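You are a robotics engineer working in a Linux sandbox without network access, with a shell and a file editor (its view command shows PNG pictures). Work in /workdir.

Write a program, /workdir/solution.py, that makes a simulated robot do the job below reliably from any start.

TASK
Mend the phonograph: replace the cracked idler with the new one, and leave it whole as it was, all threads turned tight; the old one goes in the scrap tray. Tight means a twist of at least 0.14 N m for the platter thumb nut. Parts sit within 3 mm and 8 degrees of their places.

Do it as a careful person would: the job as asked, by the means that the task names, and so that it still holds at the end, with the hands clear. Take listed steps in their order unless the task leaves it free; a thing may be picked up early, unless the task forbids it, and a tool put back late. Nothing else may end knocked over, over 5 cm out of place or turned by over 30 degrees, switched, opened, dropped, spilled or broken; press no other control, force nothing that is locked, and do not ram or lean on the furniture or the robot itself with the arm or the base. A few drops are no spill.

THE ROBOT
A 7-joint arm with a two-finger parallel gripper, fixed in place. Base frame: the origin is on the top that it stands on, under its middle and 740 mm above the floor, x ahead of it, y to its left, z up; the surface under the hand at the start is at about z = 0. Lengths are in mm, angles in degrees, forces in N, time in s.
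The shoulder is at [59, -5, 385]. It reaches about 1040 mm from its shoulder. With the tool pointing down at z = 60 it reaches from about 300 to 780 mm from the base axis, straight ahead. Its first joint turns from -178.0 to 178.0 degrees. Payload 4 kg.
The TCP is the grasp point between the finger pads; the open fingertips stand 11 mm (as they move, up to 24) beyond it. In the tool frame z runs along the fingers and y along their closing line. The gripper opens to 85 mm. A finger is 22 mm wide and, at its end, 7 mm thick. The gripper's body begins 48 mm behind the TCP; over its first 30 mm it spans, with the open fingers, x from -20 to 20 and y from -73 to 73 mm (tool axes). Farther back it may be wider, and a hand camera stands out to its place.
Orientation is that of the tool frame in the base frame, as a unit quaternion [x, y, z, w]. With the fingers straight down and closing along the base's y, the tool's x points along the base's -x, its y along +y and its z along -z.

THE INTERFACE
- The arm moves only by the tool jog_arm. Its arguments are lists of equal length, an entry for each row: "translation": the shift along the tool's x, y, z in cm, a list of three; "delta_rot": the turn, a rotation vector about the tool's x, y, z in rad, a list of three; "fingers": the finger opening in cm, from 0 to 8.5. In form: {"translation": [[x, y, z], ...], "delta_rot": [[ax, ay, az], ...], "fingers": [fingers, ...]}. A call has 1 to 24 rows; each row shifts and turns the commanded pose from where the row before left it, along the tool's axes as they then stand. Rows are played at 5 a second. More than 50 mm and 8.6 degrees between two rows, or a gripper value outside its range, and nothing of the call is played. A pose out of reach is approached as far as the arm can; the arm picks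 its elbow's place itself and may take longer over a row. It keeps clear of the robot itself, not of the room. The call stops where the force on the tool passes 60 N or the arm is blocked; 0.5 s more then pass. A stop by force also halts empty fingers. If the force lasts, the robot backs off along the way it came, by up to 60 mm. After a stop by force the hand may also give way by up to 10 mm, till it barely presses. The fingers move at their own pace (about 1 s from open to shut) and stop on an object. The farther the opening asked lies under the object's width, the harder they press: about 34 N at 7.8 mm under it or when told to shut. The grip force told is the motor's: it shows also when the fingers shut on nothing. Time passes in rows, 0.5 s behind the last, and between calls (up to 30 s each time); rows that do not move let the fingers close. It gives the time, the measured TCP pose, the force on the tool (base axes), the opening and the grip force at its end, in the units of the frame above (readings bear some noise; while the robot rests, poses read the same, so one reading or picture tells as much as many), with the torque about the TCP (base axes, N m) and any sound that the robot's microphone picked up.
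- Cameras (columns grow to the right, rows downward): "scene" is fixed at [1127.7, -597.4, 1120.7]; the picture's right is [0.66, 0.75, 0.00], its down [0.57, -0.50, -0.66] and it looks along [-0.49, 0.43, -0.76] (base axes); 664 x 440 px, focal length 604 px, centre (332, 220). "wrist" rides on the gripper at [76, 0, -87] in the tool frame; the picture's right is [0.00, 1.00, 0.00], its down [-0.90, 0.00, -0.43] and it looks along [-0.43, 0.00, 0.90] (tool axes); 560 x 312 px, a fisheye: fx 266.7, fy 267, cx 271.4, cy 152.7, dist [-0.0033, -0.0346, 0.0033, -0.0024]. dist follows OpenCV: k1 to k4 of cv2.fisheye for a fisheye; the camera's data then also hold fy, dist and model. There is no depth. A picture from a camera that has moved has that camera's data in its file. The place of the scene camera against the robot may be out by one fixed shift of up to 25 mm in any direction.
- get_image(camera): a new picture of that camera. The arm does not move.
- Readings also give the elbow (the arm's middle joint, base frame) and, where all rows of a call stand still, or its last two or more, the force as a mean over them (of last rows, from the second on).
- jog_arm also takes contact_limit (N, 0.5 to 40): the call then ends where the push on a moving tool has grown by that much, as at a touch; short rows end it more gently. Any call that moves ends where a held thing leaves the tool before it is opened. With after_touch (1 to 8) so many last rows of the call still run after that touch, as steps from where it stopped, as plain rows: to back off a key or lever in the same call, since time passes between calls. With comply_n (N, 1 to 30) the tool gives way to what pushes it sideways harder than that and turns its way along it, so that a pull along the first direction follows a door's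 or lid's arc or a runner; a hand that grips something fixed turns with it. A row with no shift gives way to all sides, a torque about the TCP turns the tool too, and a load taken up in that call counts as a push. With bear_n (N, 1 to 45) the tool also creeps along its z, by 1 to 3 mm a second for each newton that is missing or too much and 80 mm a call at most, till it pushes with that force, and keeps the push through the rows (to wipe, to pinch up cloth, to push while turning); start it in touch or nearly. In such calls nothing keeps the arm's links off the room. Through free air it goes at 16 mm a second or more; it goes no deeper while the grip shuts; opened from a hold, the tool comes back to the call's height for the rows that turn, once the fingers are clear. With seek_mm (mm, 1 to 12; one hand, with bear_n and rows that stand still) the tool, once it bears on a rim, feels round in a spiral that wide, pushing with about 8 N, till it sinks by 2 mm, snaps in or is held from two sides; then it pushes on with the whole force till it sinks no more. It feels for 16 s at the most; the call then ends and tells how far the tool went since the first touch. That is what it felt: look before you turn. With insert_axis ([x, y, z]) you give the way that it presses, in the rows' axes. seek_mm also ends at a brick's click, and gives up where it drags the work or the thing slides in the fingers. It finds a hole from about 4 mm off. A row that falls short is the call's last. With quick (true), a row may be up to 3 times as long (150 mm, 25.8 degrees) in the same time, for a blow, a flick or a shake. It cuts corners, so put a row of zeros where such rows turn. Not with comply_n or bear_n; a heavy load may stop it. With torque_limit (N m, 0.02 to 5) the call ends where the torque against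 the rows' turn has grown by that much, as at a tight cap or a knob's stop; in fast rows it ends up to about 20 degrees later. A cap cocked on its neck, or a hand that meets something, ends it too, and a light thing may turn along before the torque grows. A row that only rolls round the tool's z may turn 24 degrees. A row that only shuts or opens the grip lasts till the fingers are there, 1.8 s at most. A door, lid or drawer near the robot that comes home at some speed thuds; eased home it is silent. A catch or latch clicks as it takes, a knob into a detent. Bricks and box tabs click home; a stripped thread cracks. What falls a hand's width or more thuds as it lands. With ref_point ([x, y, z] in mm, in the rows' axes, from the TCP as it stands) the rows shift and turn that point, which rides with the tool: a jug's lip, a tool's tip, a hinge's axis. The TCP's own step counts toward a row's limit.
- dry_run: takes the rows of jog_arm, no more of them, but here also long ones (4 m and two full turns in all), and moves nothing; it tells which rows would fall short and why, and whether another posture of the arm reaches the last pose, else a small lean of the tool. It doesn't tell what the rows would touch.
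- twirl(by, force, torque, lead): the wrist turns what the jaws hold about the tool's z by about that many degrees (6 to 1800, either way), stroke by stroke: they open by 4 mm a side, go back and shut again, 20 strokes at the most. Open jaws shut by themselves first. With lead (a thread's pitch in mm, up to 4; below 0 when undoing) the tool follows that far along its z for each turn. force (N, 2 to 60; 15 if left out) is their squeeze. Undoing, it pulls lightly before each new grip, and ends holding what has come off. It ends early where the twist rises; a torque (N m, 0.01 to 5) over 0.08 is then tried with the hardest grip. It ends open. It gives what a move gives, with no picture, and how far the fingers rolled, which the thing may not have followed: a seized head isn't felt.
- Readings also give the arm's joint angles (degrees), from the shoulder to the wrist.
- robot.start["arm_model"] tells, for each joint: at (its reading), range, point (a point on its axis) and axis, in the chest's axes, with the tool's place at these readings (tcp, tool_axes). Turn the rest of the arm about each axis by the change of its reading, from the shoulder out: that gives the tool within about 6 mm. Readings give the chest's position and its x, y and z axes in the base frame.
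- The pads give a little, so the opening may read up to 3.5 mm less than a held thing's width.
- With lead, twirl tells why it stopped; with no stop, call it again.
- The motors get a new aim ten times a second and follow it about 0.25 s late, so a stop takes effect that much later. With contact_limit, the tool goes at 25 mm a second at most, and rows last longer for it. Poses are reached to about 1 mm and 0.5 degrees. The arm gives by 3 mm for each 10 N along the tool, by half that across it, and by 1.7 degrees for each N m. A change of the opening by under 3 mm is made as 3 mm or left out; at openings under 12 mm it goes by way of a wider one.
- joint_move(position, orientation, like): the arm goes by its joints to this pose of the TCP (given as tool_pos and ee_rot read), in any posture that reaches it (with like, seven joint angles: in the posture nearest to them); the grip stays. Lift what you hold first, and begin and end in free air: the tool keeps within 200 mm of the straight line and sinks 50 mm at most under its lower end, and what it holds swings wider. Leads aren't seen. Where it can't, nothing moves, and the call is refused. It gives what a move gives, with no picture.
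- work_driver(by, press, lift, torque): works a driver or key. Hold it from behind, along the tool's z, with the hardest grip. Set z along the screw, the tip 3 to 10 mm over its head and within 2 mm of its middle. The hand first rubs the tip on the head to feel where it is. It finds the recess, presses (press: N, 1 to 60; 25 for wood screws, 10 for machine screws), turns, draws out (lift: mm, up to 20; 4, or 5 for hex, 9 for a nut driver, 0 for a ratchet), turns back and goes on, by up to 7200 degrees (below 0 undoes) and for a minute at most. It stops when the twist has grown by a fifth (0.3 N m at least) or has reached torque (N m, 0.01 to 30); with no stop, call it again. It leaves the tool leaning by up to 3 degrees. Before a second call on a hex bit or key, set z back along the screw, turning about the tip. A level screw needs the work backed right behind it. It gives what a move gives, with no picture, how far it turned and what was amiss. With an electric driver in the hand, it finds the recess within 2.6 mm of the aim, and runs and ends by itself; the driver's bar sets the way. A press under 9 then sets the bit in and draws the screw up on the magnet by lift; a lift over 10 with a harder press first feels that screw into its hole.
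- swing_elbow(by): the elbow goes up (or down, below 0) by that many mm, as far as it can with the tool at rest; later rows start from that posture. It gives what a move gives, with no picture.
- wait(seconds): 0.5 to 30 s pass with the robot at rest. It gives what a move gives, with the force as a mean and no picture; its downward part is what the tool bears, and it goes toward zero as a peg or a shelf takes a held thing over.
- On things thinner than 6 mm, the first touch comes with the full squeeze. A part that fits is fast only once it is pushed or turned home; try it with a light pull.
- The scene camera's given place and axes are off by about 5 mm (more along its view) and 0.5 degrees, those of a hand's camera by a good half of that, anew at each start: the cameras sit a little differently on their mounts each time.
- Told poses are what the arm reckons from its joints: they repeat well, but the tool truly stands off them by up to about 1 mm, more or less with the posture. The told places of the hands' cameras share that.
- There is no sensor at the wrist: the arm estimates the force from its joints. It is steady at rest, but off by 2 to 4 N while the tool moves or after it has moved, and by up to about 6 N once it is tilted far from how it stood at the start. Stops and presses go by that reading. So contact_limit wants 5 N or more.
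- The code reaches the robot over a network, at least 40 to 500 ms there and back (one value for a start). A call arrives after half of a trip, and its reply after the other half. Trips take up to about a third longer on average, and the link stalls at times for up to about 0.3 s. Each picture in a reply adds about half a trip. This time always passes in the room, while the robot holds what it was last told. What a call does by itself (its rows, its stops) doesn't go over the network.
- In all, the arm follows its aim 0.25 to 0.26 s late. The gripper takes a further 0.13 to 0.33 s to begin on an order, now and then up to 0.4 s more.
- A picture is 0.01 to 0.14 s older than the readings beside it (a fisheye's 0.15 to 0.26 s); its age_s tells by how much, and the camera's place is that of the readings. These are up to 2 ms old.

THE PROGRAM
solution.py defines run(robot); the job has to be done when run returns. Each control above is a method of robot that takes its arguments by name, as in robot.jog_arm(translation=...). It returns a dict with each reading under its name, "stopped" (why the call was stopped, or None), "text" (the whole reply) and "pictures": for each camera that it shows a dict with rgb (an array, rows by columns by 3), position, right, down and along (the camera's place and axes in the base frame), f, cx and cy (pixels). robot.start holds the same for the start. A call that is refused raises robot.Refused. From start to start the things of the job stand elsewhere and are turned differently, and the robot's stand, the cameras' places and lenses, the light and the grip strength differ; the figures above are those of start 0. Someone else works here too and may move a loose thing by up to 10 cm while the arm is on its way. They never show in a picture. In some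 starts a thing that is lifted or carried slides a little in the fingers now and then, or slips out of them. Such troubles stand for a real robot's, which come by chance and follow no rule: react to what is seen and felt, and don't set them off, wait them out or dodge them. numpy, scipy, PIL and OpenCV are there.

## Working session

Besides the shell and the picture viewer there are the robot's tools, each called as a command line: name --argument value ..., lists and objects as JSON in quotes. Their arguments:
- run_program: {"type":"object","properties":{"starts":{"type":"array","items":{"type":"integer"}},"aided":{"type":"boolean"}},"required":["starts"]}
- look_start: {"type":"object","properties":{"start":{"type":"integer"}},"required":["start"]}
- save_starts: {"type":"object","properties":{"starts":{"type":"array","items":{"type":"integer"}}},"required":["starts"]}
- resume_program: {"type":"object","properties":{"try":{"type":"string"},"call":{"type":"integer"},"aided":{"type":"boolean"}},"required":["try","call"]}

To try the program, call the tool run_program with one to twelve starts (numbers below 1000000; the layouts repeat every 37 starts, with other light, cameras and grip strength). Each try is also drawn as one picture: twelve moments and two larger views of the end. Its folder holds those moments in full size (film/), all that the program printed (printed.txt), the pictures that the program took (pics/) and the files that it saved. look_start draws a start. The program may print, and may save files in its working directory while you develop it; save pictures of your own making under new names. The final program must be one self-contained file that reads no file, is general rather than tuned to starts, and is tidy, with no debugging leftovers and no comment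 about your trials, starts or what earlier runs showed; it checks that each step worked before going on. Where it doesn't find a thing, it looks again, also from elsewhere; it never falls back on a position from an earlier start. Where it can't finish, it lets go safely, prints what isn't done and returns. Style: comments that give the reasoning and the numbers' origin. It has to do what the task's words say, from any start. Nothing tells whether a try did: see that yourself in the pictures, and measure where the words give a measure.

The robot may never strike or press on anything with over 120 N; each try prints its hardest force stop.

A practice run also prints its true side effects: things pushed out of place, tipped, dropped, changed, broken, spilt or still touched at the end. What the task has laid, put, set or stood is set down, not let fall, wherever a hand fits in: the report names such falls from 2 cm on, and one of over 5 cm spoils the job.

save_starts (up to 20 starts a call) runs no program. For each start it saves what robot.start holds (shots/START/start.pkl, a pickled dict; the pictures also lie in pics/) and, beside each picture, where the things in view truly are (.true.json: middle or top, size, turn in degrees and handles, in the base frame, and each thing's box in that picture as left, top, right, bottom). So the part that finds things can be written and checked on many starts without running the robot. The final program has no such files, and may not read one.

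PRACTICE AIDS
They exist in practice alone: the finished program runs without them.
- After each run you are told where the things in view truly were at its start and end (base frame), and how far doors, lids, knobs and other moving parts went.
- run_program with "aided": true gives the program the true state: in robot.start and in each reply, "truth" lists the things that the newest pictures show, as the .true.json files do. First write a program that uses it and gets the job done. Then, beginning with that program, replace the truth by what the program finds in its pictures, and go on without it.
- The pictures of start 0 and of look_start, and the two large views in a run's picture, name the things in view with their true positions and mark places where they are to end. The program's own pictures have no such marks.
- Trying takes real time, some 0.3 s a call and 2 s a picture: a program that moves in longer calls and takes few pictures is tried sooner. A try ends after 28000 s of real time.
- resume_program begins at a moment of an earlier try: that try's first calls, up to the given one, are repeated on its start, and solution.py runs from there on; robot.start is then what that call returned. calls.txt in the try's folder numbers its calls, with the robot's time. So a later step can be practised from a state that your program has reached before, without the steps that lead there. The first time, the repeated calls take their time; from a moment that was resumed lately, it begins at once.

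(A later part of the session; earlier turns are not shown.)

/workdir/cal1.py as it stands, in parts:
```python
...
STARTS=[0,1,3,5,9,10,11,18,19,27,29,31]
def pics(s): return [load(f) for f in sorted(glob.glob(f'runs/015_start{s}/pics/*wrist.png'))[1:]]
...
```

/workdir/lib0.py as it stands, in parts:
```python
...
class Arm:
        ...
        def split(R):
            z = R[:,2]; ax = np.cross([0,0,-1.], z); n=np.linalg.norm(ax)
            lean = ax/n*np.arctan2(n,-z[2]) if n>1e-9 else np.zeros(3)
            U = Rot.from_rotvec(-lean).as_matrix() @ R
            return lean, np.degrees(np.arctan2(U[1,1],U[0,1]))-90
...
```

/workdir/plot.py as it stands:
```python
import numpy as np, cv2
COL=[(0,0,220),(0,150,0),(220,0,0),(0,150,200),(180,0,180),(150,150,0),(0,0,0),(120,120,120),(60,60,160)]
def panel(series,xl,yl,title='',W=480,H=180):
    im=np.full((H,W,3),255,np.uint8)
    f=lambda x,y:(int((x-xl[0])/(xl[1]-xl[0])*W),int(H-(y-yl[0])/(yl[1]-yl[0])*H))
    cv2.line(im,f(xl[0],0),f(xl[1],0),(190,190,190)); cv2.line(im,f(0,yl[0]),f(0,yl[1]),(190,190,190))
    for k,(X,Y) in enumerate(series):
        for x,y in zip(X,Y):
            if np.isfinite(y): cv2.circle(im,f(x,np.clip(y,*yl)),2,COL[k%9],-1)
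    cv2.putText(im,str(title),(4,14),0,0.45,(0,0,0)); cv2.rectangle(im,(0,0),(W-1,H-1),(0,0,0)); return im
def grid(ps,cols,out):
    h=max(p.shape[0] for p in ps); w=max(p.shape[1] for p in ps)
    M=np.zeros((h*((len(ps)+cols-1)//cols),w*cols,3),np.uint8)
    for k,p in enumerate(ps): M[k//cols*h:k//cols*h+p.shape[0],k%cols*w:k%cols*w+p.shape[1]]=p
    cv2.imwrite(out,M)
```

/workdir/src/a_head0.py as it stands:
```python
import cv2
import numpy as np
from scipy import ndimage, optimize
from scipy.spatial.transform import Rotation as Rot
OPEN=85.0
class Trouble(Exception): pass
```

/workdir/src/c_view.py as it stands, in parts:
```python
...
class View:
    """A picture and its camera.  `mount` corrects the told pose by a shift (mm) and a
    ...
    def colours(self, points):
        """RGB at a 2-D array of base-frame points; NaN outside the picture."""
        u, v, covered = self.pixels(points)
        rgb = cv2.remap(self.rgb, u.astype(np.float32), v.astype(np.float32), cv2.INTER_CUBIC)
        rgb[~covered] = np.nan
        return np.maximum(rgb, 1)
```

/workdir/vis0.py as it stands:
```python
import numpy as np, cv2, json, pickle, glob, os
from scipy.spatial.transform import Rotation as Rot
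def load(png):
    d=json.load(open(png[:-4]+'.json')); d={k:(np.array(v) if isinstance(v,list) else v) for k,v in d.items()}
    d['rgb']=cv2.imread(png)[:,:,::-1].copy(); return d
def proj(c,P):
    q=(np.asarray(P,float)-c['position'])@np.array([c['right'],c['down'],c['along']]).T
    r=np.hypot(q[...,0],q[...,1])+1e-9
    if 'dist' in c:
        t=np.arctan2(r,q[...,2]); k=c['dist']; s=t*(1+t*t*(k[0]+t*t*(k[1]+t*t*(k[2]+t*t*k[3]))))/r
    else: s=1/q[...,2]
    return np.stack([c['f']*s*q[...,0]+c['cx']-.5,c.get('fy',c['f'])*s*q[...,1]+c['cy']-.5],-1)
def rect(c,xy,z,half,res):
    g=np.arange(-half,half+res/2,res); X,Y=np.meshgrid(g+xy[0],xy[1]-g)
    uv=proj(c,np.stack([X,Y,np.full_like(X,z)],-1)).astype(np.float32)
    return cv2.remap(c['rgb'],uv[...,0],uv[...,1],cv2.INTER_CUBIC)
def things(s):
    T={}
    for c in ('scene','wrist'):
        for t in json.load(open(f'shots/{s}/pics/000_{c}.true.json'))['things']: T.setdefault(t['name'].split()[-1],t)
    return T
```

View /workdir/v/a.png

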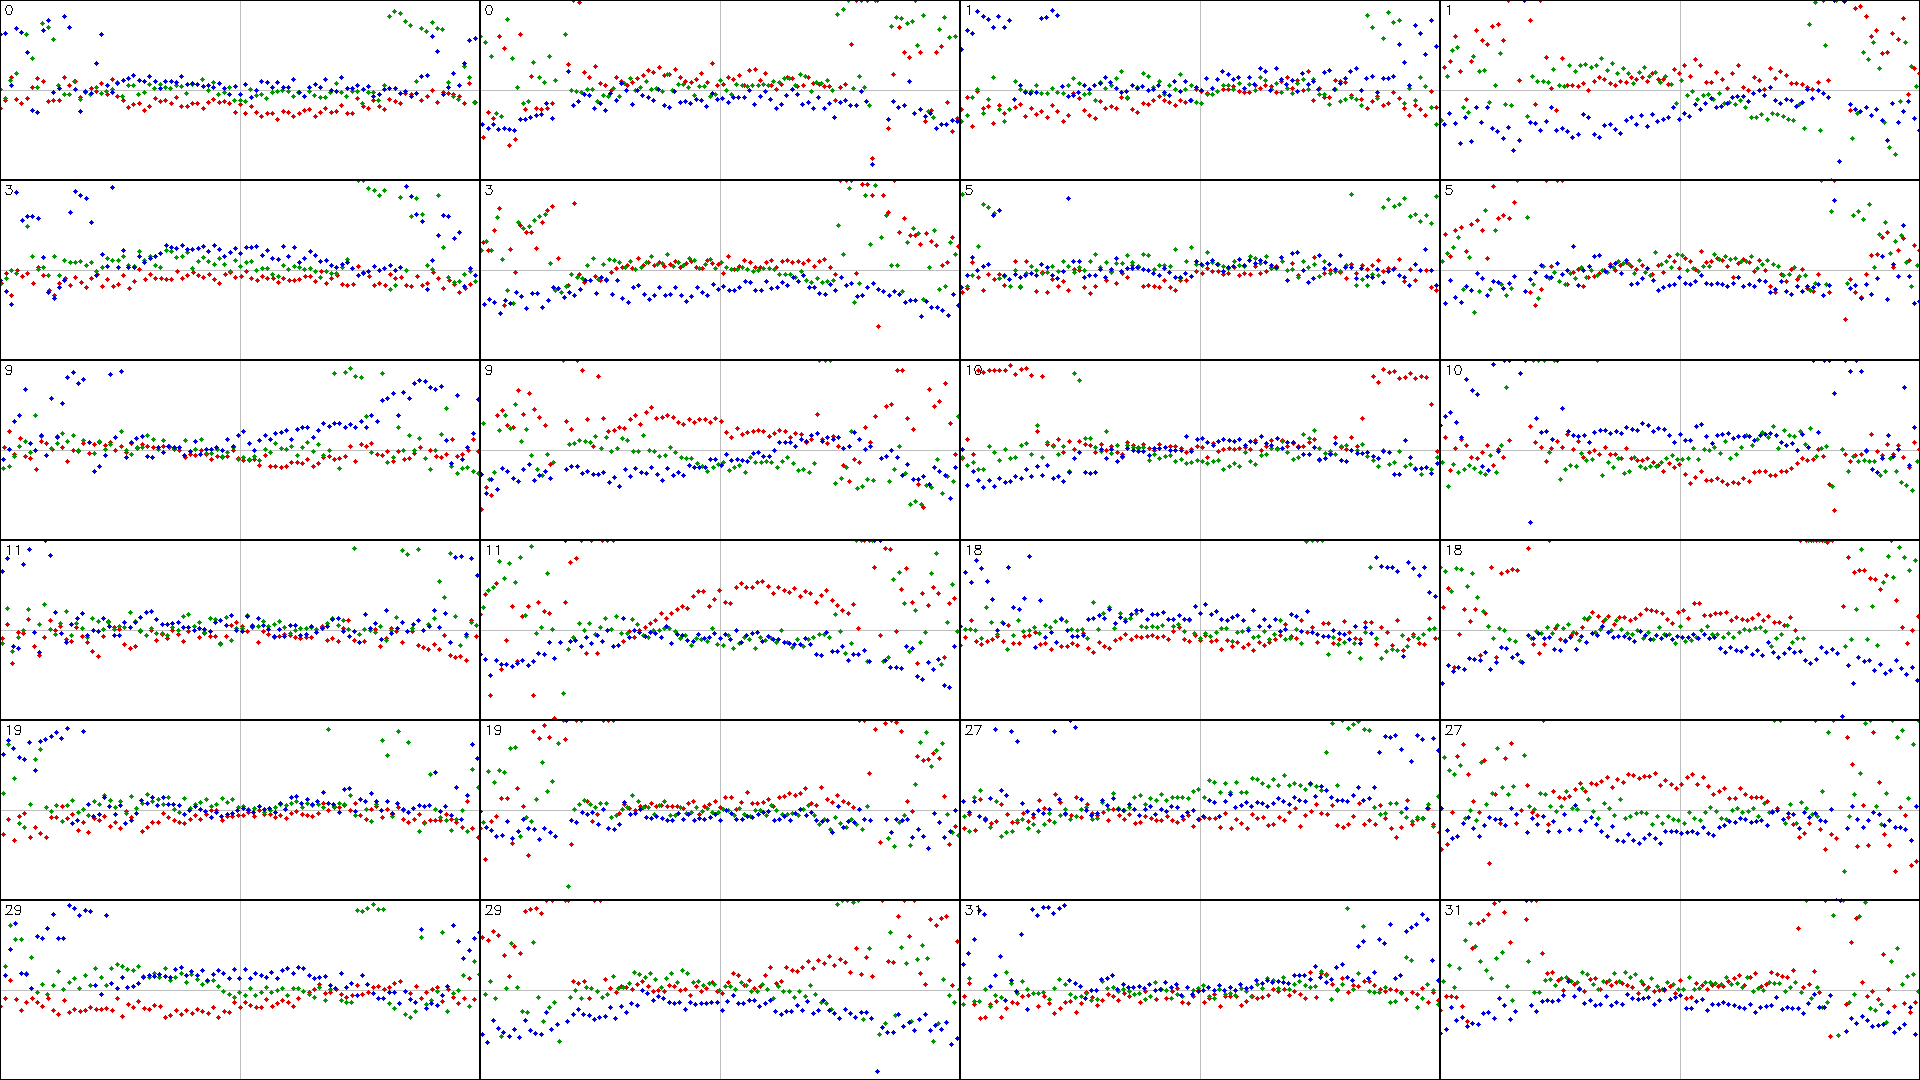

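```bash
cd /workdir && cat > src/d_find.py <<'EOF'


def grid(centre, half, step, z):
    """Points of a level square round `centre`; the first index runs along x."""
    ticks = np.arange(-half, half + step / 2, step)
    x, y = np.meshgrid(centre[0] + ticks, centre[1] + ticks, indexing="ij")
    return np.stack([x, y, np.full_like(x, z, float)], -1)


def ring_mean(values, inner, outer, step):
    """The mean over a ring round each cell; NaN where under 60 % of it is in view."""
    reach = np.arange(-int(outer / step), int(outer / step) + 1) * step
    radius = np.hypot(*np.meshgrid(reach, reach))
    ring = ((radius >= inner) & (radius <= outer)).astype(np.float32)
    total, share = (cv2.filter2D(v.astype(np.float32), -1, ring / ring.sum(),
                                 borderType=cv2.BORDER_CONSTANT)
                    for v in (np.nan_to_num(values), np.isfinite(values)))
    return np.where(share > 0.6, total / np.maximum(share, 0.6), np.nan)


def lightness(rgb):
    return np.log(rgb.mean(-1) + 5)


def warmth(rgb):
    return np.log((rgb[..., 0] + 5) / (rgb[..., 2] + 5))


def redness(rgb):
    return np.log((rgb[..., 0] + 5) / (rgb[..., 1] + 5))
EOF
cat > dk1.py <<'EOF'
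exec(open('cal1.py').read().split("if __name__")[0]+open('src/d_find.py').read())
def find_deck(view,centre,half):
    step=4
    P=grid(centre,half,step,95); rgb=view.colours(P); L=lightness(rgb)
    mat=ring_mean(L,45,72,step); rough=np.sqrt(np.maximum(ring_mean(L*L,45,72,step)-mat**2,0))
    around=ring_mean(L,86,100,step)
    hub=ring_mean(L,0,20,step)
    red=np.where(np.isfinite(L),redness(rgb)>0.5,np.nan)
    red=ring_mean(red,90,190,step)
    sc=np.nan_to_num(around-mat-1.5*rough,nan=-9)
    out=[]
    for k in range(2):
        i=np.unravel_index(sc.argmax(),sc.shape); out.append((P[i][:2],sc[i],around[i]-mat[i],rough[i],hub[i]-mat[i],red[i]))
        sc[np.linalg.norm(P[...,:2]-P[i][:2],axis=-1)<90]=-9
    return out
def show(tag,o,S): print(tag,' | '.join(f"d={np.linalg.norm(c[0]-S):4.0f} sc={c[1]:.2f} con={c[2]:.2f} rough={c[3]:.2f} hub={c[4]:.2f} red={c[5]:.3f}" for c in o))
if __name__=='__main__':
  for s in range(37):
    S=np.array(things(s)['nut']['centre'][:2])
    show(f'{s:2d}',find_deck(View(load(f'shots/{s}/pics/000_scene.png')),(520,0),620),S)
  for s in STARTS:
    S=np.array(things(s)['nut']['centre'][:2])
    for p in pics(s)[:2]: show(f'w{s:2d}',find_deck(View(p),(520,0),620),S)
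EOF
python dk1.py
```

```text
 0 d=   7 sc=0.61 con=0.76 rough=0.10 hub=-0.05 red=0.034 | d= 325 sc=0.26 con=0.44 rough=0.12 hub=0.07 red=0.000
 1 d=  11 sc=0.67 con=0.86 rough=0.13 hub=0.09 red=0.056 | d= 718 sc=0.18 con=0.50 rough=0.21 hub=-0.20 red=nan
 2 d=  16 sc=0.55 con=0.69 rough=0.09 hub=-0.13 red=0.017 | d= 321 sc=0.12 con=0.34 rough=0.14 hub=0.14 red=0.000
 3 d=  15 sc=0.60 con=0.69 rough=0.06 hub=0.17 red=0.021 | d= 307 sc=0.39 con=0.47 rough=0.06 hub=0.02 red=0.000
 4 d=  46 sc=0.63 con=0.76 rough=0.09 hub=-0.13 red=0.040 | d= 245 sc=0.17 con=0.40 rough=0.15 hub=0.13 red=0.000
 5 d=  23 sc=0.56 con=0.69 rough=0.09 hub=-0.16 red=0.029 | d= 506 sc=0.16 con=0.27 rough=0.07 hub=-0.01 red=0.003
 6 d=  20 sc=0.57 con=0.72 rough=0.10 hub=-0.06 red=0.086 | d= 572 sc=0.22 con=0.54 rough=0.21 hub=0.11 red=0.000
 7 d=  26 sc=0.66 con=0.79 rough=0.09 hub=-0.01 red=0.060 | d= 366 sc=0.38 con=0.49 rough=0.07 hub=0.04 red=0.000
 8 d=  42 sc=0.59 con=0.72 rough=0.09 hub=-0.15 red=0.037 | d= 463 sc=0.22 con=0.57 rough=0.23 hub=0.11 red=nan
 9 d=  15 sc=0.50 con=0.62 rough=0.08 hub=0.01 red=0.016 | d= 308 sc=0.03 con=0.40 rough=0.24 hub=0.06 red=0.000
10 d=  24 sc=0.58 con=0.74 rough=0.11 hub=0.01 red=0.070 | d= 704 sc=0.27 con=0.66 rough=0.26 hub=-0.01 red=0.001
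11 d=  31 sc=0.25 con=0.47 rough=0.15 hub=0.06 red=0.022 | d= 377 sc=0.06 con=0.38 rough=0.21 hub=0.09 red=0.001
12 d=   9 sc=0.56 con=0.71 rough=0.10 hub=-0.16 red=0.058 | d= 383 sc=0.11 con=0.34 rough=0.15 hub=0.10 red=0.000
13 d=  13 sc=0.59 con=0.71 rough=0.08 hub=0.26 red=0.037 | d= 394 sc=0.39 con=0.48 rough=0.06 hub=0.01 red=-0.000
14 d=  27 sc=0.53 con=0.67 rough=0.09 hub=-0.06 red=0.042 | d= 796 sc=0.07 con=0.15 rough=0.05 hub=0.06 red=nan
15 d=  25 sc=0.66 con=0.86 rough=0.13 hub=0.08 red=0.063 | d= 796 sc=0.09 con=0.40 rough=0.21 hub=0.04 red=nan
16 d=   6 sc=0.59 con=0.71 rough=0.08 hub=0.03 red=0.054 | d= 376 sc=0.45 con=0.60 rough=0.10 hub=0.10 red=0.000
17 d=  29 sc=0.66 con=0.78 rough=0.08 hub=-0.13 red=0.085 | d= 676 sc=0.08 con=0.35 rough=0.18 hub=-0.04 red=0.000
18 d=  28 sc=0.59 con=0.73 rough=0.09 hub=-0.13 red=0.035 | d= 311 sc=0.23 con=0.53 rough=0.20 hub=0.07 red=0.000
19 d=  12 sc=0.45 con=0.62 rough=0.11 hub=-0.03 red=0.019 | d= 250 sc=0.07 con=0.23 rough=0.11 hub=0.09 red=0.000
20 d=  25 sc=0.65 con=0.86 rough=0.14 hub=-0.11 red=0.057 | d= 676 sc=0.40 con=0.62 rough=0.15 hub=-0.15 red=nan
21 d=  13 sc=0.60 con=0.71 rough=0.07 hub=0.21 red=0.029 | d= 419 sc=0.22 con=0.59 rough=0.25 hub=-0.12 red=0.000
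22 d=  11 sc=0.55 con=0.72 rough=0.12 hub=-0.19 red=0.094 | d= 662 sc=0.17 con=0.47 rough=0.20 hub=-0.13 red=nan
23 d=  22 sc=0.61 con=0.77 rough=0.11 hub=-0.30 red=0.079 | d= 623 sc=0.16 con=0.35 rough=0.13 hub=0.05 red=nan
24 d=  15 sc=0.65 con=0.80 rough=0.10 hub=-0.05 red=0.076 | d= 664 sc=0.19 con=0.50 rough=0.21 hub=-0.05 red=nan
25 d=  21 sc=0.57 con=0.73 rough=0.10 hub=-0.12 red=0.067 | d= 732 sc=0.15 con=0.58 rough=0.28 hub=0.05 red=0.000
26 d=  12 sc=0.59 con=0.71 rough=0.08 hub=-0.01 red=0.059 | d= 321 sc=0.31 con=0.51 rough=0.13 hub=0.09 red=-0.000
27 d=  15 sc=0.32 con=0.58 rough=0.17 hub=-0.12 red=0.032 | d= 332 sc=0.17 con=0.33 rough=0.11 hub=0.11 red=0.002
28 d=  39 sc=0.62 con=0.79 rough=0.11 hub=-0.02 red=0.068 | d= 642 sc=0.20 con=0.43 rough=0.15 hub=-0.22 red=0.001
29 d=  17 sc=0.50 con=0.62 rough=0.08 hub=-0.09 red=0.025 | d= 345 sc=0.07 con=0.41 rough=0.23 hub=0.09 red=-0.000
30 d=  18 sc=0.54 con=0.68 rough=0.10 hub=0.02 red=0.010 | d= 489 sc=0.15 con=0.45 rough=0.19 hub=0.06 red=nan
31 d=  17 sc=0.60 con=0.75 rough=0.10 hub=-0.18 red=0.113 | d= 520 sc=0.24 con=0.93 rough=0.46 hub=-0.36 red=0.001
32 d=  21 sc=0.43 con=0.58 rough=0.10 hub=-0.12 red=0.039 | d= 351 sc=0.20 con=0.36 rough=0.11 hub=-0.09 red=nan
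33 d=  24 sc=0.59 con=0.75 rough=0.11 hub=-0.24 red=0.097 | d= 858 sc=0.07 con=0.15 rough=0.06 hub=0.01 red=0.000
34 d=  16 sc=0.61 con=0.77 rough=0.11 hub=-0.18 red=0.058 | d= 930 sc=0.35 con=0.41 rough=0.05 hub=-0.03 red=-0.000
35 d=   5 sc=0.65 con=0.79 rough=0.09 hub=-0.03 red=0.027 | d= 516 sc=0.18 con=0.48 rough=0.20 hub=-0.10 red=nan
36 d=  14 sc=0.60 con=0.76 rough=0.11 hub=-0.19 red=0.105 | d= 221 sc=0.08 con=0.12 rough=0.03 hub=0.03 red=0.003
w 0 d=   7 sc=0.69 con=0.85 rough=0.11 hub=0.61 red=0.008 | d= 704 sc=0.36 con=0.39 rough=0.02 hub=-0.36 red=nan
w 0 d=  10 sc=0.64 con=0.78 rough=0.10 hub=0.39 red=0.005 | d= 440 sc=0.15 con=0.43 rough=0.19 hub=-0.36 red=0.000
w 1 d=   9 sc=0.66 con=0.85 rough=0.13 hub=0.48 red=0.015 | d= 608 sc=0.37 con=0.52 rough=0.10 hub=-0.05 red=nan
w 1 d=   9 sc=0.70 con=0.89 rough=0.12 hub=0.53 red=0.014 | d= 656 sc=0.18 con=0.23 rough=0.03 hub=-0.20 red=nan
w 3 d=   3 sc=0.73 con=0.86 rough=0.09 hub=0.54 red=0.023 | d= 625 sc=0.38 con=0.78 rough=0.27 hub=-0.43 red=-0.000
w 3 d=   5 sc=0.70 con=0.83 rough=0.08 hub=0.59 red=0.014 | d= 327 sc=0.12 con=0.35 rough=0.15 hub=0.12 red=0.000
w 5 d=   4 sc=0.69 con=0.84 rough=0.10 hub=0.57 red=0.017 | d= 620 sc=0.22 con=0.35 rough=0.08 hub=0.03 red=nan
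w 5 d=   4 sc=0.65 con=0.78 rough=0.09 hub=0.52 red=0.011 | d= 583 sc=0.20 con=0.39 rough=0.13 hub=0.11 red=nan
w 9 d=  13 sc=0.67 con=0.81 rough=0.09 hub=0.44 red=0.001 | d= 395 sc=0.14 con=0.37 rough=0.15 hub=-0.05 red=nan
w 9 d=  10 sc=0.63 con=0.77 rough=0.10 hub=0.51 red=0.001 | d= 405 sc=0.15 con=0.30 rough=0.10 hub=-0.03 red=nan
w10 d=   2 sc=0.66 con=0.79 rough=0.09 hub=0.48 red=0.026 | d= 709 sc=0.22 con=0.27 rough=0.04 hub=-0.49 red=nan
w10 d=   7 sc=0.65 con=0.80 rough=0.10 hub=0.61 red=nan | d= 634 sc=0.32 con=0.52 rough=0.14 hub=0.06 red=nan
w11 d=   8 sc=0.70 con=0.87 rough=0.11 hub=0.46 red=0.032 | d= 562 sc=0.38 con=0.88 rough=0.33 hub=0.03 red=-0.000
w11 d=   8 sc=0.70 con=0.84 rough=0.10 hub=0.35 red=0.026 | d= 466 sc=0.17 con=0.63 rough=0.31 hub=0.01 red=-0.000
w18 d=   3 sc=0.69 con=0.85 rough=0.11 hub=0.60 red=0.015 | d= 539 sc=0.43 con=0.80 rough=0.24 hub=-0.09 red=0.000
w18 d=   3 sc=0.65 con=0.82 rough=0.11 hub=0.59 red=0.011 | d= 394 sc=0.28 con=0.39 rough=0.07 hub=-0.00 red=nan
w19 d=   7 sc=0.66 con=0.78 rough=0.08 hub=0.57 red=0.013 | d= 291 sc=0.20 con=0.32 rough=0.08 hub=0.05 red=-0.000
w19 d=   7 sc=0.67 con=0.79 rough=0.08 hub=0.66 red=0.015 | d= 435 sc=0.22 con=0.43 rough=0.14 hub=0.06 red=nan
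w27 d=   4 sc=0.70 con=0.84 rough=0.10 hub=0.56 red=0.037 | d= 526 sc=0.32 con=0.94 rough=0.41 hub=0.11 red=0.001
w27 d=   7 sc=0.65 con=0.78 rough=0.09 hub=0.41 red=0.017 | d= 707 sc=0.19 con=0.49 rough=0.20 hub=-0.33 red=nan
w29 d=   4 sc=0.68 con=0.81 rough=0.08 hub=0.58 red=0.008 | d= 418 sc=0.30 con=0.56 rough=0.17 hub=0.04 red=nan
w29 d=   2 sc=0.69 con=0.81 rough=0.08 hub=0.61 red=0.013 | d= 423 sc=0.25 con=0.41 rough=0.11 hub=0.01 red=nan
w31 d=   8 sc=0.66 con=0.79 rough=0.08 hub=0.42 red=0.015 | d= 661 sc=0.42 con=0.74 rough=0.22 hub=-0.58 red=nan
w31 d=   6 sc=0.62 con=0.77 rough=0.10 hub=0.53 red=0.011 | d= 595 sc=0.14 con=0.25 rough=0.07 hub=0.02 red=-0.000
```

```bash
cd /workdir && cat > zoom.py <<'EOF'
import sys,cv2,numpy as np
from plot import grid
# zoom.py out cols u v half scale files
out,cols,u,v,h,sc=sys.argv[1],*map(int,sys.argv[2:7]); ps=[]
for f in sys.argv[7:]:
    im=cv2.imread(f); c=cv2.resize(im[max(0,v-h):v+h,u-h:u+h],None,fx=sc,fy=sc,interpolation=cv2.INTER_CUBIC)
    cv2.putText(c,f.replace('runs/','').replace('/pics','').replace('_wrist.png',''),(4,14),0,0.45,(0,255,255)); ps.append(c)
grid(ps,cols,out)
EOF
python zoom.py v/a.png 5 271 180 62 3 runs/009_start0/pics/0{30,37,39,44,50}_wrist.png runs/010_start0/pics/{066,068,081,088,090,094,105,132}_wrist.png runs/010_start0/pics/{136,140,142}_wrist.png runs/012_start0/pics/{193,195,202,206,256,260}_wrist.png runs/013_start0/pics/{264,304,316}_wrist.png
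```

```text
(no output)
```

View /workdir/v/a.png

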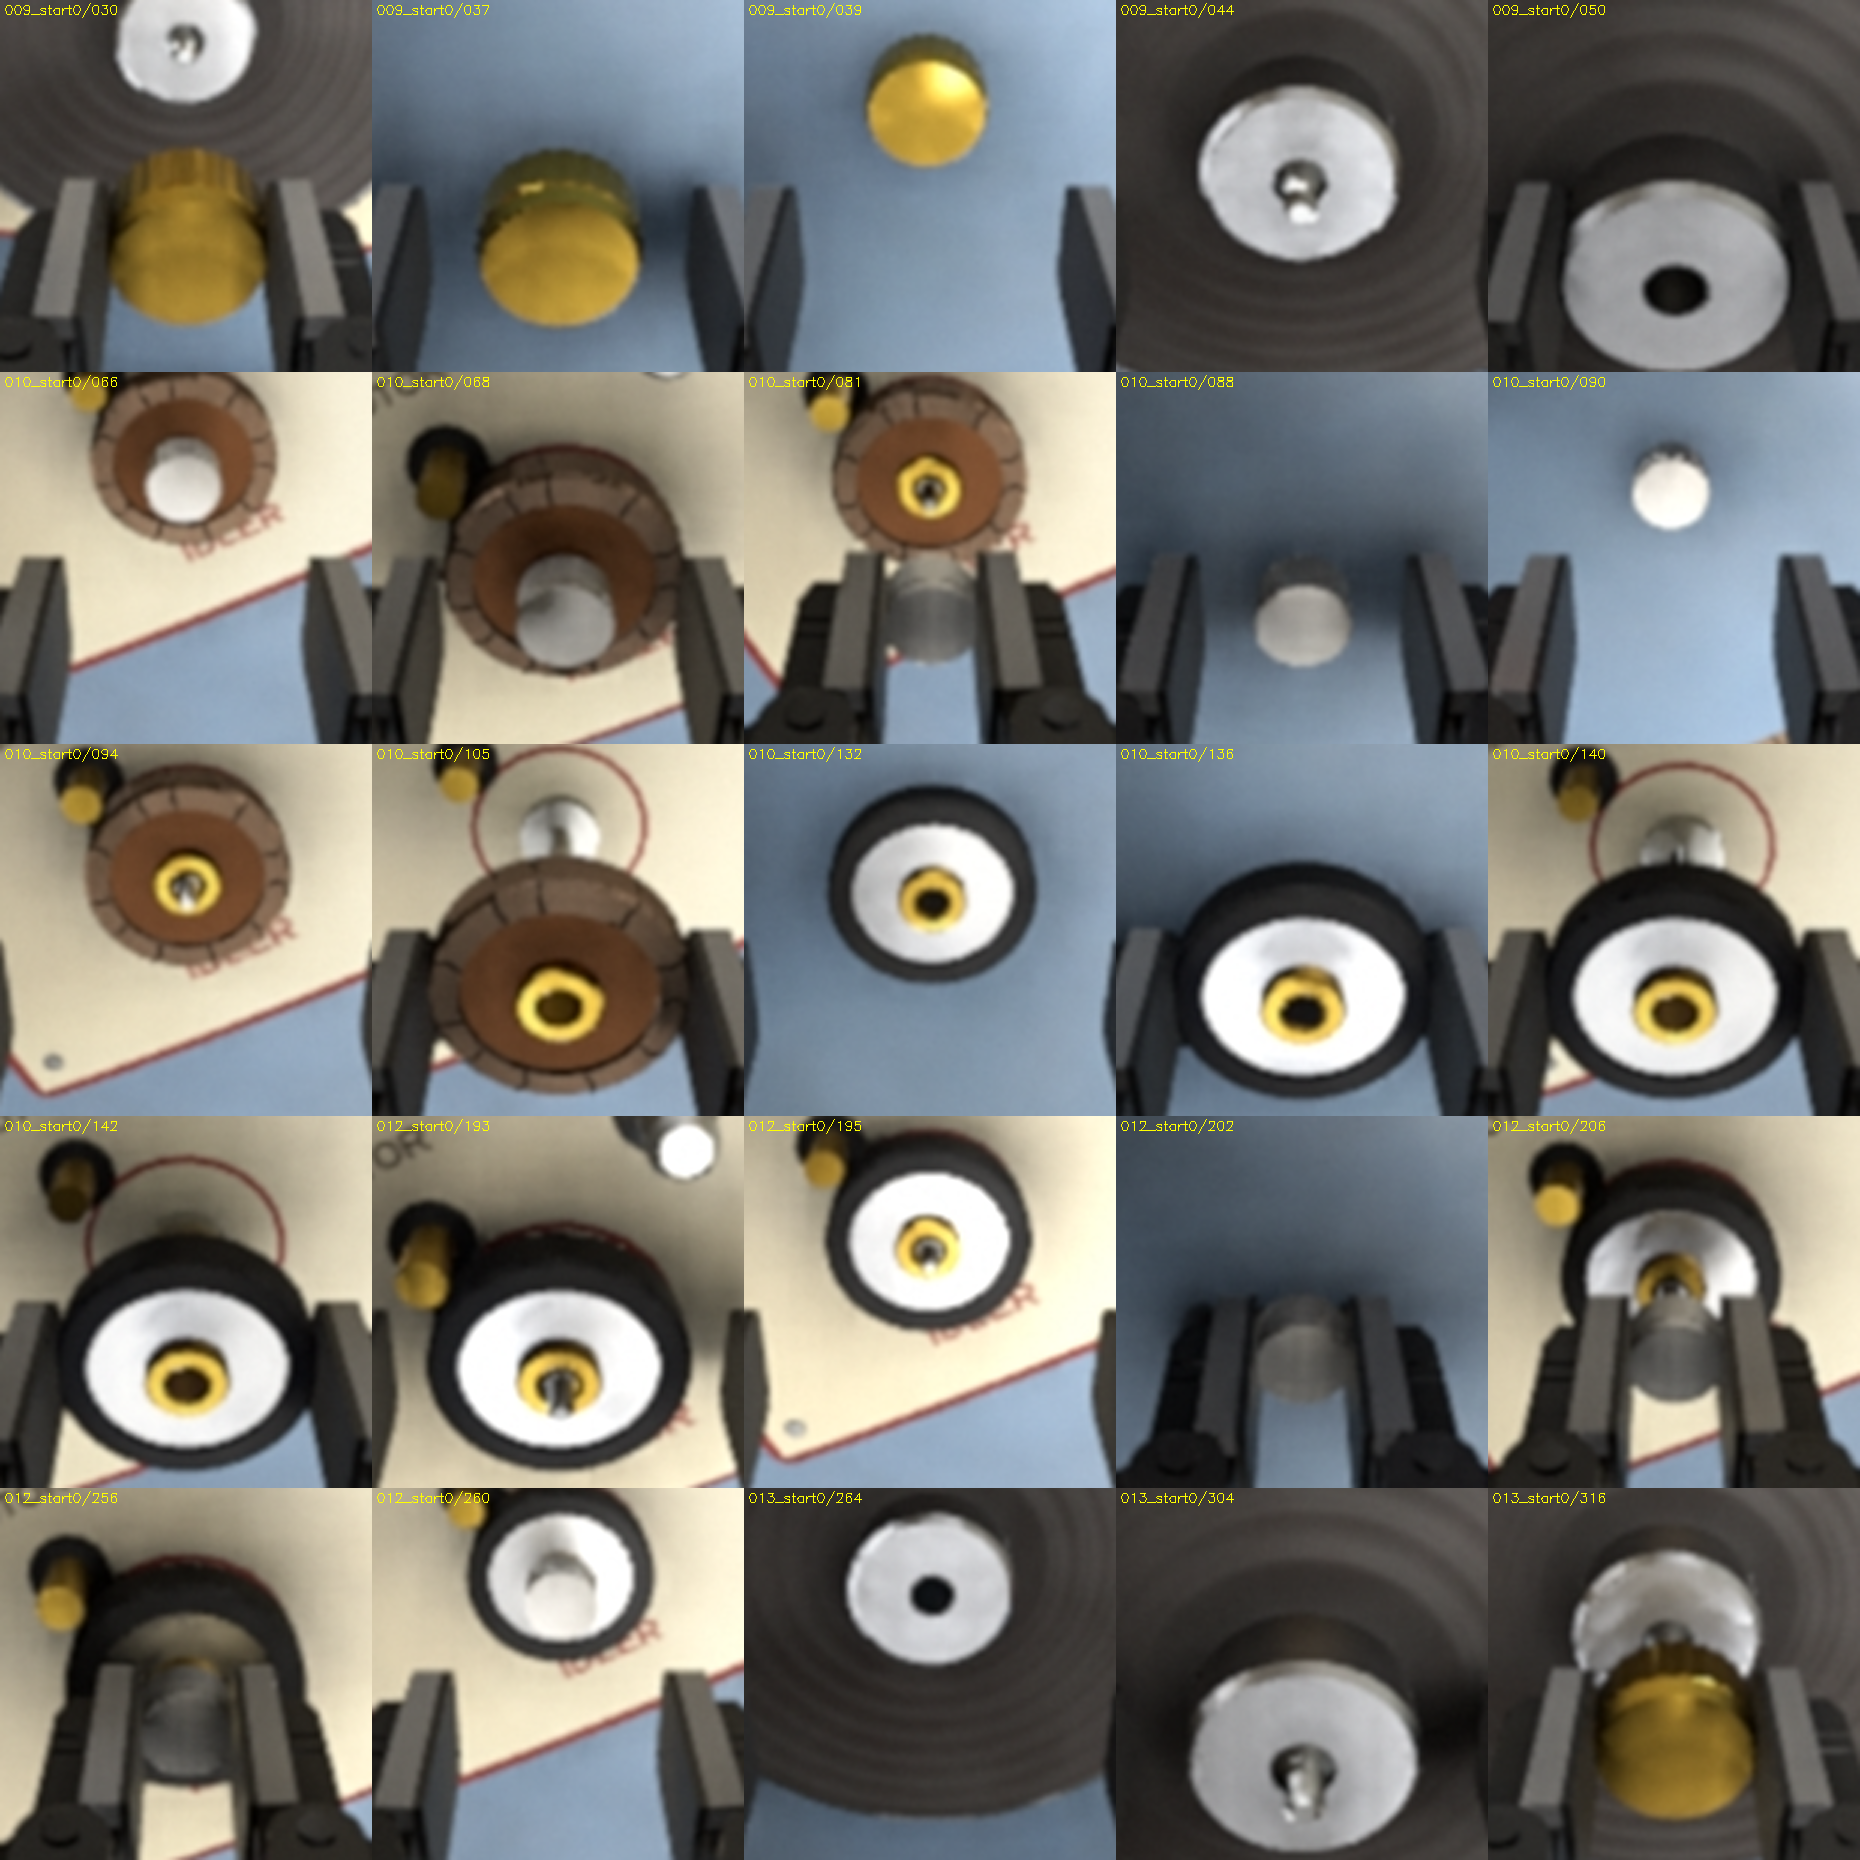

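```bash
cd /workdir && python - <<'EOF'
from vis0 import *
for s in range(37):
    T=things(s); S=np.array(T['nut']['centre'][:2]); y=T['deck']['yaw']; c,sn=np.cos(np.radians(y)),np.sin(np.radians(y))
    st=S+np.array([[c,-sn],[sn,c]])@[-33.8,-47.5]
    f=lambda p:f"({p[0]:4.0f},{p[1]:4.0f}) r{np.hypot(p[0]-60,p[1]):3.0f}"
    tr=T['tray'].get('top',T['tray'].get('centre')); 
    print(f"{s:2d} S{f(S)} yaw{y:5.0f} rel{(y-np.degrees(np.arctan2(st[1],st[0]-60))+180)%360-180:5.0f} stud{f(st)} idler{f(T['idler']['centre'])} tray{f(tr)}")
EOF
python - <<'EOF'
import pickle
d=pickle.load(open('/workdir/shots/0/start.pkl','rb')); print(d['arm_model']); print(d.keys())
EOF
```

```text
 0 S( 357, -46) r301 yaw   -4 rel   15 stud( 320, -91) r275 idler( 731, -88) r677 tray( 742,  46) r684
 1 S( 452, 164) r425 yaw   96 rel   79 stud( 503, 135) r463 idler( 618, 330) r648 tray( 565, 570) r762
 2 S( 392, -30) r333 yaw  -32 rel  -21 stud( 338, -52) r283 idler( 818, -90) r763 tray( 690,-127) r643
 3 S( 385,  17) r325 yaw   -8 rel   -3 stud( 345, -25) r286 idler( 867,-114) r815 tray( 676,-195) r646
 4 S( 356,  28) r297 yaw    3 rel    8 stud( 325, -21) r266 idler( 665, -37) r606 tray( 706,  96) r653
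 5 S( 410,  40) r352 yaw   33 rel   36 stud( 408, -18) r348 idler( 592, 222) r576 tray( 692, 370) r732
 6 S( 388,  90) r340 yaw  -11 rel  -21 stud( 346,  50) r290 idler( 658,  44) r600 tray( 799,  75) r743
 7 S( 416, -79) r365 yaw   18 rel   40 stud( 399,-135) r364 idler( 833, -90) r778 tray( 716, -37) r657
 8 S( 357, 253) r390 yaw   21 rel  -14 stud( 342, 197) r344 idler( 648, 369) r694 tray( 624, 567) r800
 9 S( 249, 291) r347 yaw   33 rel  -18 stud( 247, 233) r298 idler( 544, 461) r668 tray( 459, 525) r659
10 S( 734, -31) r675 yaw  138 rel  139 stud( 791, -18) r731 idler( 341, 183) r335 tray( 403,  21) r344
11 S( 345, -12) r285 yaw    4 rel   18 stud( 315, -62) r262 idler( 869, -76) r813 tray( 703, -67) r646
12 S( 469,  22) r410 yaw   41 rel   46 stud( 475, -36) r416 idler( 775, -35) r716 tray( 756, 120) r706
13 S( 455, -18) r395 yaw   -3 rel    7 stud( 419, -64) r364 idler( 690,-208) r663 tray( 833, -14) r773
14 S( 293, 334) r407 yaw   45 rel   -4 stud( 303, 277) r368 idler( 538, 393) r619 tray( 528, 600) r761
15 S( 364,  87) r316 yaw    8 rel    1 stud( 337,  35) r279 idler( 699, 393) r750 tray( 545, 305) r573
16 S( 382, -94) r335 yaw   12 rel   38 stud( 359,-147) r333 idler( 733, -63) r676 tray( 704,  52) r646
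17 S( 380, -87) r332 yaw   38 rel   62 stud( 383,-145) r354 idler( 674, -83) r620 tray( 814,-108) r762
18 S( 273,-253) r331 yaw  -80 rel  -25 stud( 220,-228) r279 idler( 386,-540) r631 tray( 527,-574) r740
19 S( 355, 161) r336 yaw   -2 rel  -26 stud( 320, 115) r284 idler( 594, 343) r635 tray( 677, 471) r776
20 S( 443,  70) r389 yaw  -13 rel  -18 stud( 399,  31) r341 idler( 685,  97) r632 tray( 868,  49) r809
21 S( 419,  93) r371 yaw   10 rel    3 stud( 394,  40) r336 idler( 652, -39) r593 tray( 779,  84) r724
22 S( 461, -14) r401 yaw   30 rel   40 stud( 455, -72) r402 idler( 708, -86) r654 tray( 860,-100) r806
23 S( 350, 258) r388 yaw   64 rel   31 stud( 378, 207) r379 idler( 439, 541) r661 tray( 600, 539) r763
24 S( 436, -22) r377 yaw   25 rel   37 stud( 425, -79) r374 idler( 685,-215) r661 tray( 711,  10) r651
25 S( 370,  37) r312 yaw  -28 rel  -30 stud( 318,  11) r258 idler( 665, -98) r613 tray( 710,  75) r654
26 S( 277,-256) r336 yaw  -24 rel   36 stud( 227,-286) r331 idler( 382,-525) r616 tray( 528,-416) r626
27 S( 417,   2) r357 yaw    0 rel    8 stud( 383, -46) r326 idler( 698,-129) r651 tray( 784, -10) r724
28 S( 434,  37) r376 yaw  -24 rel  -25 stud( 384,   7) r324 idler( 725,-132) r678 tray( 767, -13) r707
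29 S( 320, 218) r339 yaw   -1 rel  -38 stud( 285, 171) r283 idler( 656, 338) r685 tray( 517, 464) r651
30 S( 416, -62) r361 yaw  -21 rel   -4 stud( 367, -94) r322 idler( 662,-254) r653 tray( 736, -72) r680
31 S( 377,  65) r324 yaw   -5 rel   -9 stud( 339,  21) r280 idler( 396, -97) r350 tray( 663, -44) r605
32 S( 271, 288) r357 yaw   64 rel   19 stud( 299, 237) r336 idler( 480, 546) r689 tray( 613, 605) r820
33 S( 404,-126) r366 yaw   -4 rel   25 stud( 367,-171) r351 idler( 826,-277) r815 tray( 741,-109) r690
34 S( 256,-307) r364 yaw  -82 rel  -19 stud( 204,-280) r315 idler( 369,-644) r714 tray( 480,-530) r676
35 S( 431,  39) r373 yaw   -7 rel   -6 stud( 392,  -4) r332 idler( 862, -75) r805 tray( 732,  13) r672
36 S( 354, -76) r304 yaw   14 rel   40 stud( 333,-130) r302 idler( 463,-252) r475 tray( 660,-145) r617
{'at': [-15.91, 27.45, 28.85, 77.65, -13.15, 78.18, -135.3], 'range': [[-175.0, 175.0], [-126.0, 126.0], [-175.0, 175.0], [2.0, 145.0], [-175.0, 175.0], [-117.0, 117.0], [-175.0, 175.0]], 'point': [[60.0, 0.0, -128.3], [58.5, -5.2, 0.0], [150.1, -37.9, 186.7], [247.5, -59.9, 372.0], [396.7, -198.7, 327.9], [470.5, -271.5, 306.2], [470.6, -271.4, 138.8]], 'axis': [[0.0, 0.0, 1.0], [0.2741, 0.9617, 0.0], [-0.4434, 0.1264, -0.8874], [0.6519, 0.7249, -0.2225], [-0.6957, 0.6885, 0.2047], [0.7034, 0.7108, 0.0002], [-0.0002, -0.0001, 1.0]], 'slides': [False, False, False, False, False, False, False], 'tcp': [470.7, -271.4, -3.3], 'tool_axes': [[-1.0, 0.0, -0.0002], [0.0, 1.0, 0.0001], [0.0002, 0.0001, -1.0]]}
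dict_keys(['stopped', 'text', 'time_s', 'tool_pos', 'ee_rot', 'wrist_force', 'moment', 'grip_width', 'grip_force', 'joint angles', 'elbow', 'chest position', 'chest axes', 'pictures', 'arm_model'])
```

```bash
cd /workdir && cat > col2.py <<'EOF'
exec(open('dk1.py').read().split("if __name__")[0])
from plot import grid as mont
ps=[]
for s in STARTS:
    T=things(s); S=np.array(T['nut']['centre'][:2]); V=[View(p) for p in pics(s)]
    line=''
    for j,v in enumerate(V):
        P,N=ring(S,60,95); m=np.nanmedian(v.colours(P[None])[0],0)
        if j in(0,1,2,4,7): line+=f" [{warmth(m):+.2f} {redness(m):+.2f} {m.mean():3.0f}]"
        if j==0: g=m.mean()/m
    print(s,line)
    W=[]
    for v in V[:3]+V[9:]:
        v.rgb=v.rgb*g.astype(np.float32); c=v.colours(grid((480,0),640,4,0)); w=warmth(cv2.blur(c,(3,3))); W.append(w)
    w=np.nanmin(np.array(W),0)
    im=cv2.applyColorMap(np.clip((np.nan_to_num(w,nan=.5)+.6)/1.1*255,0,255).astype(np.uint8),cv2.COLORMAP_JET)
    ps.append(cv2.resize(im[::-1,::-1],None,fx=1.45,fy=1.45))
mont(ps,4,'v/a.png')
EOF
python col2.py 2>/dev/null
```

```text
(no output)
```

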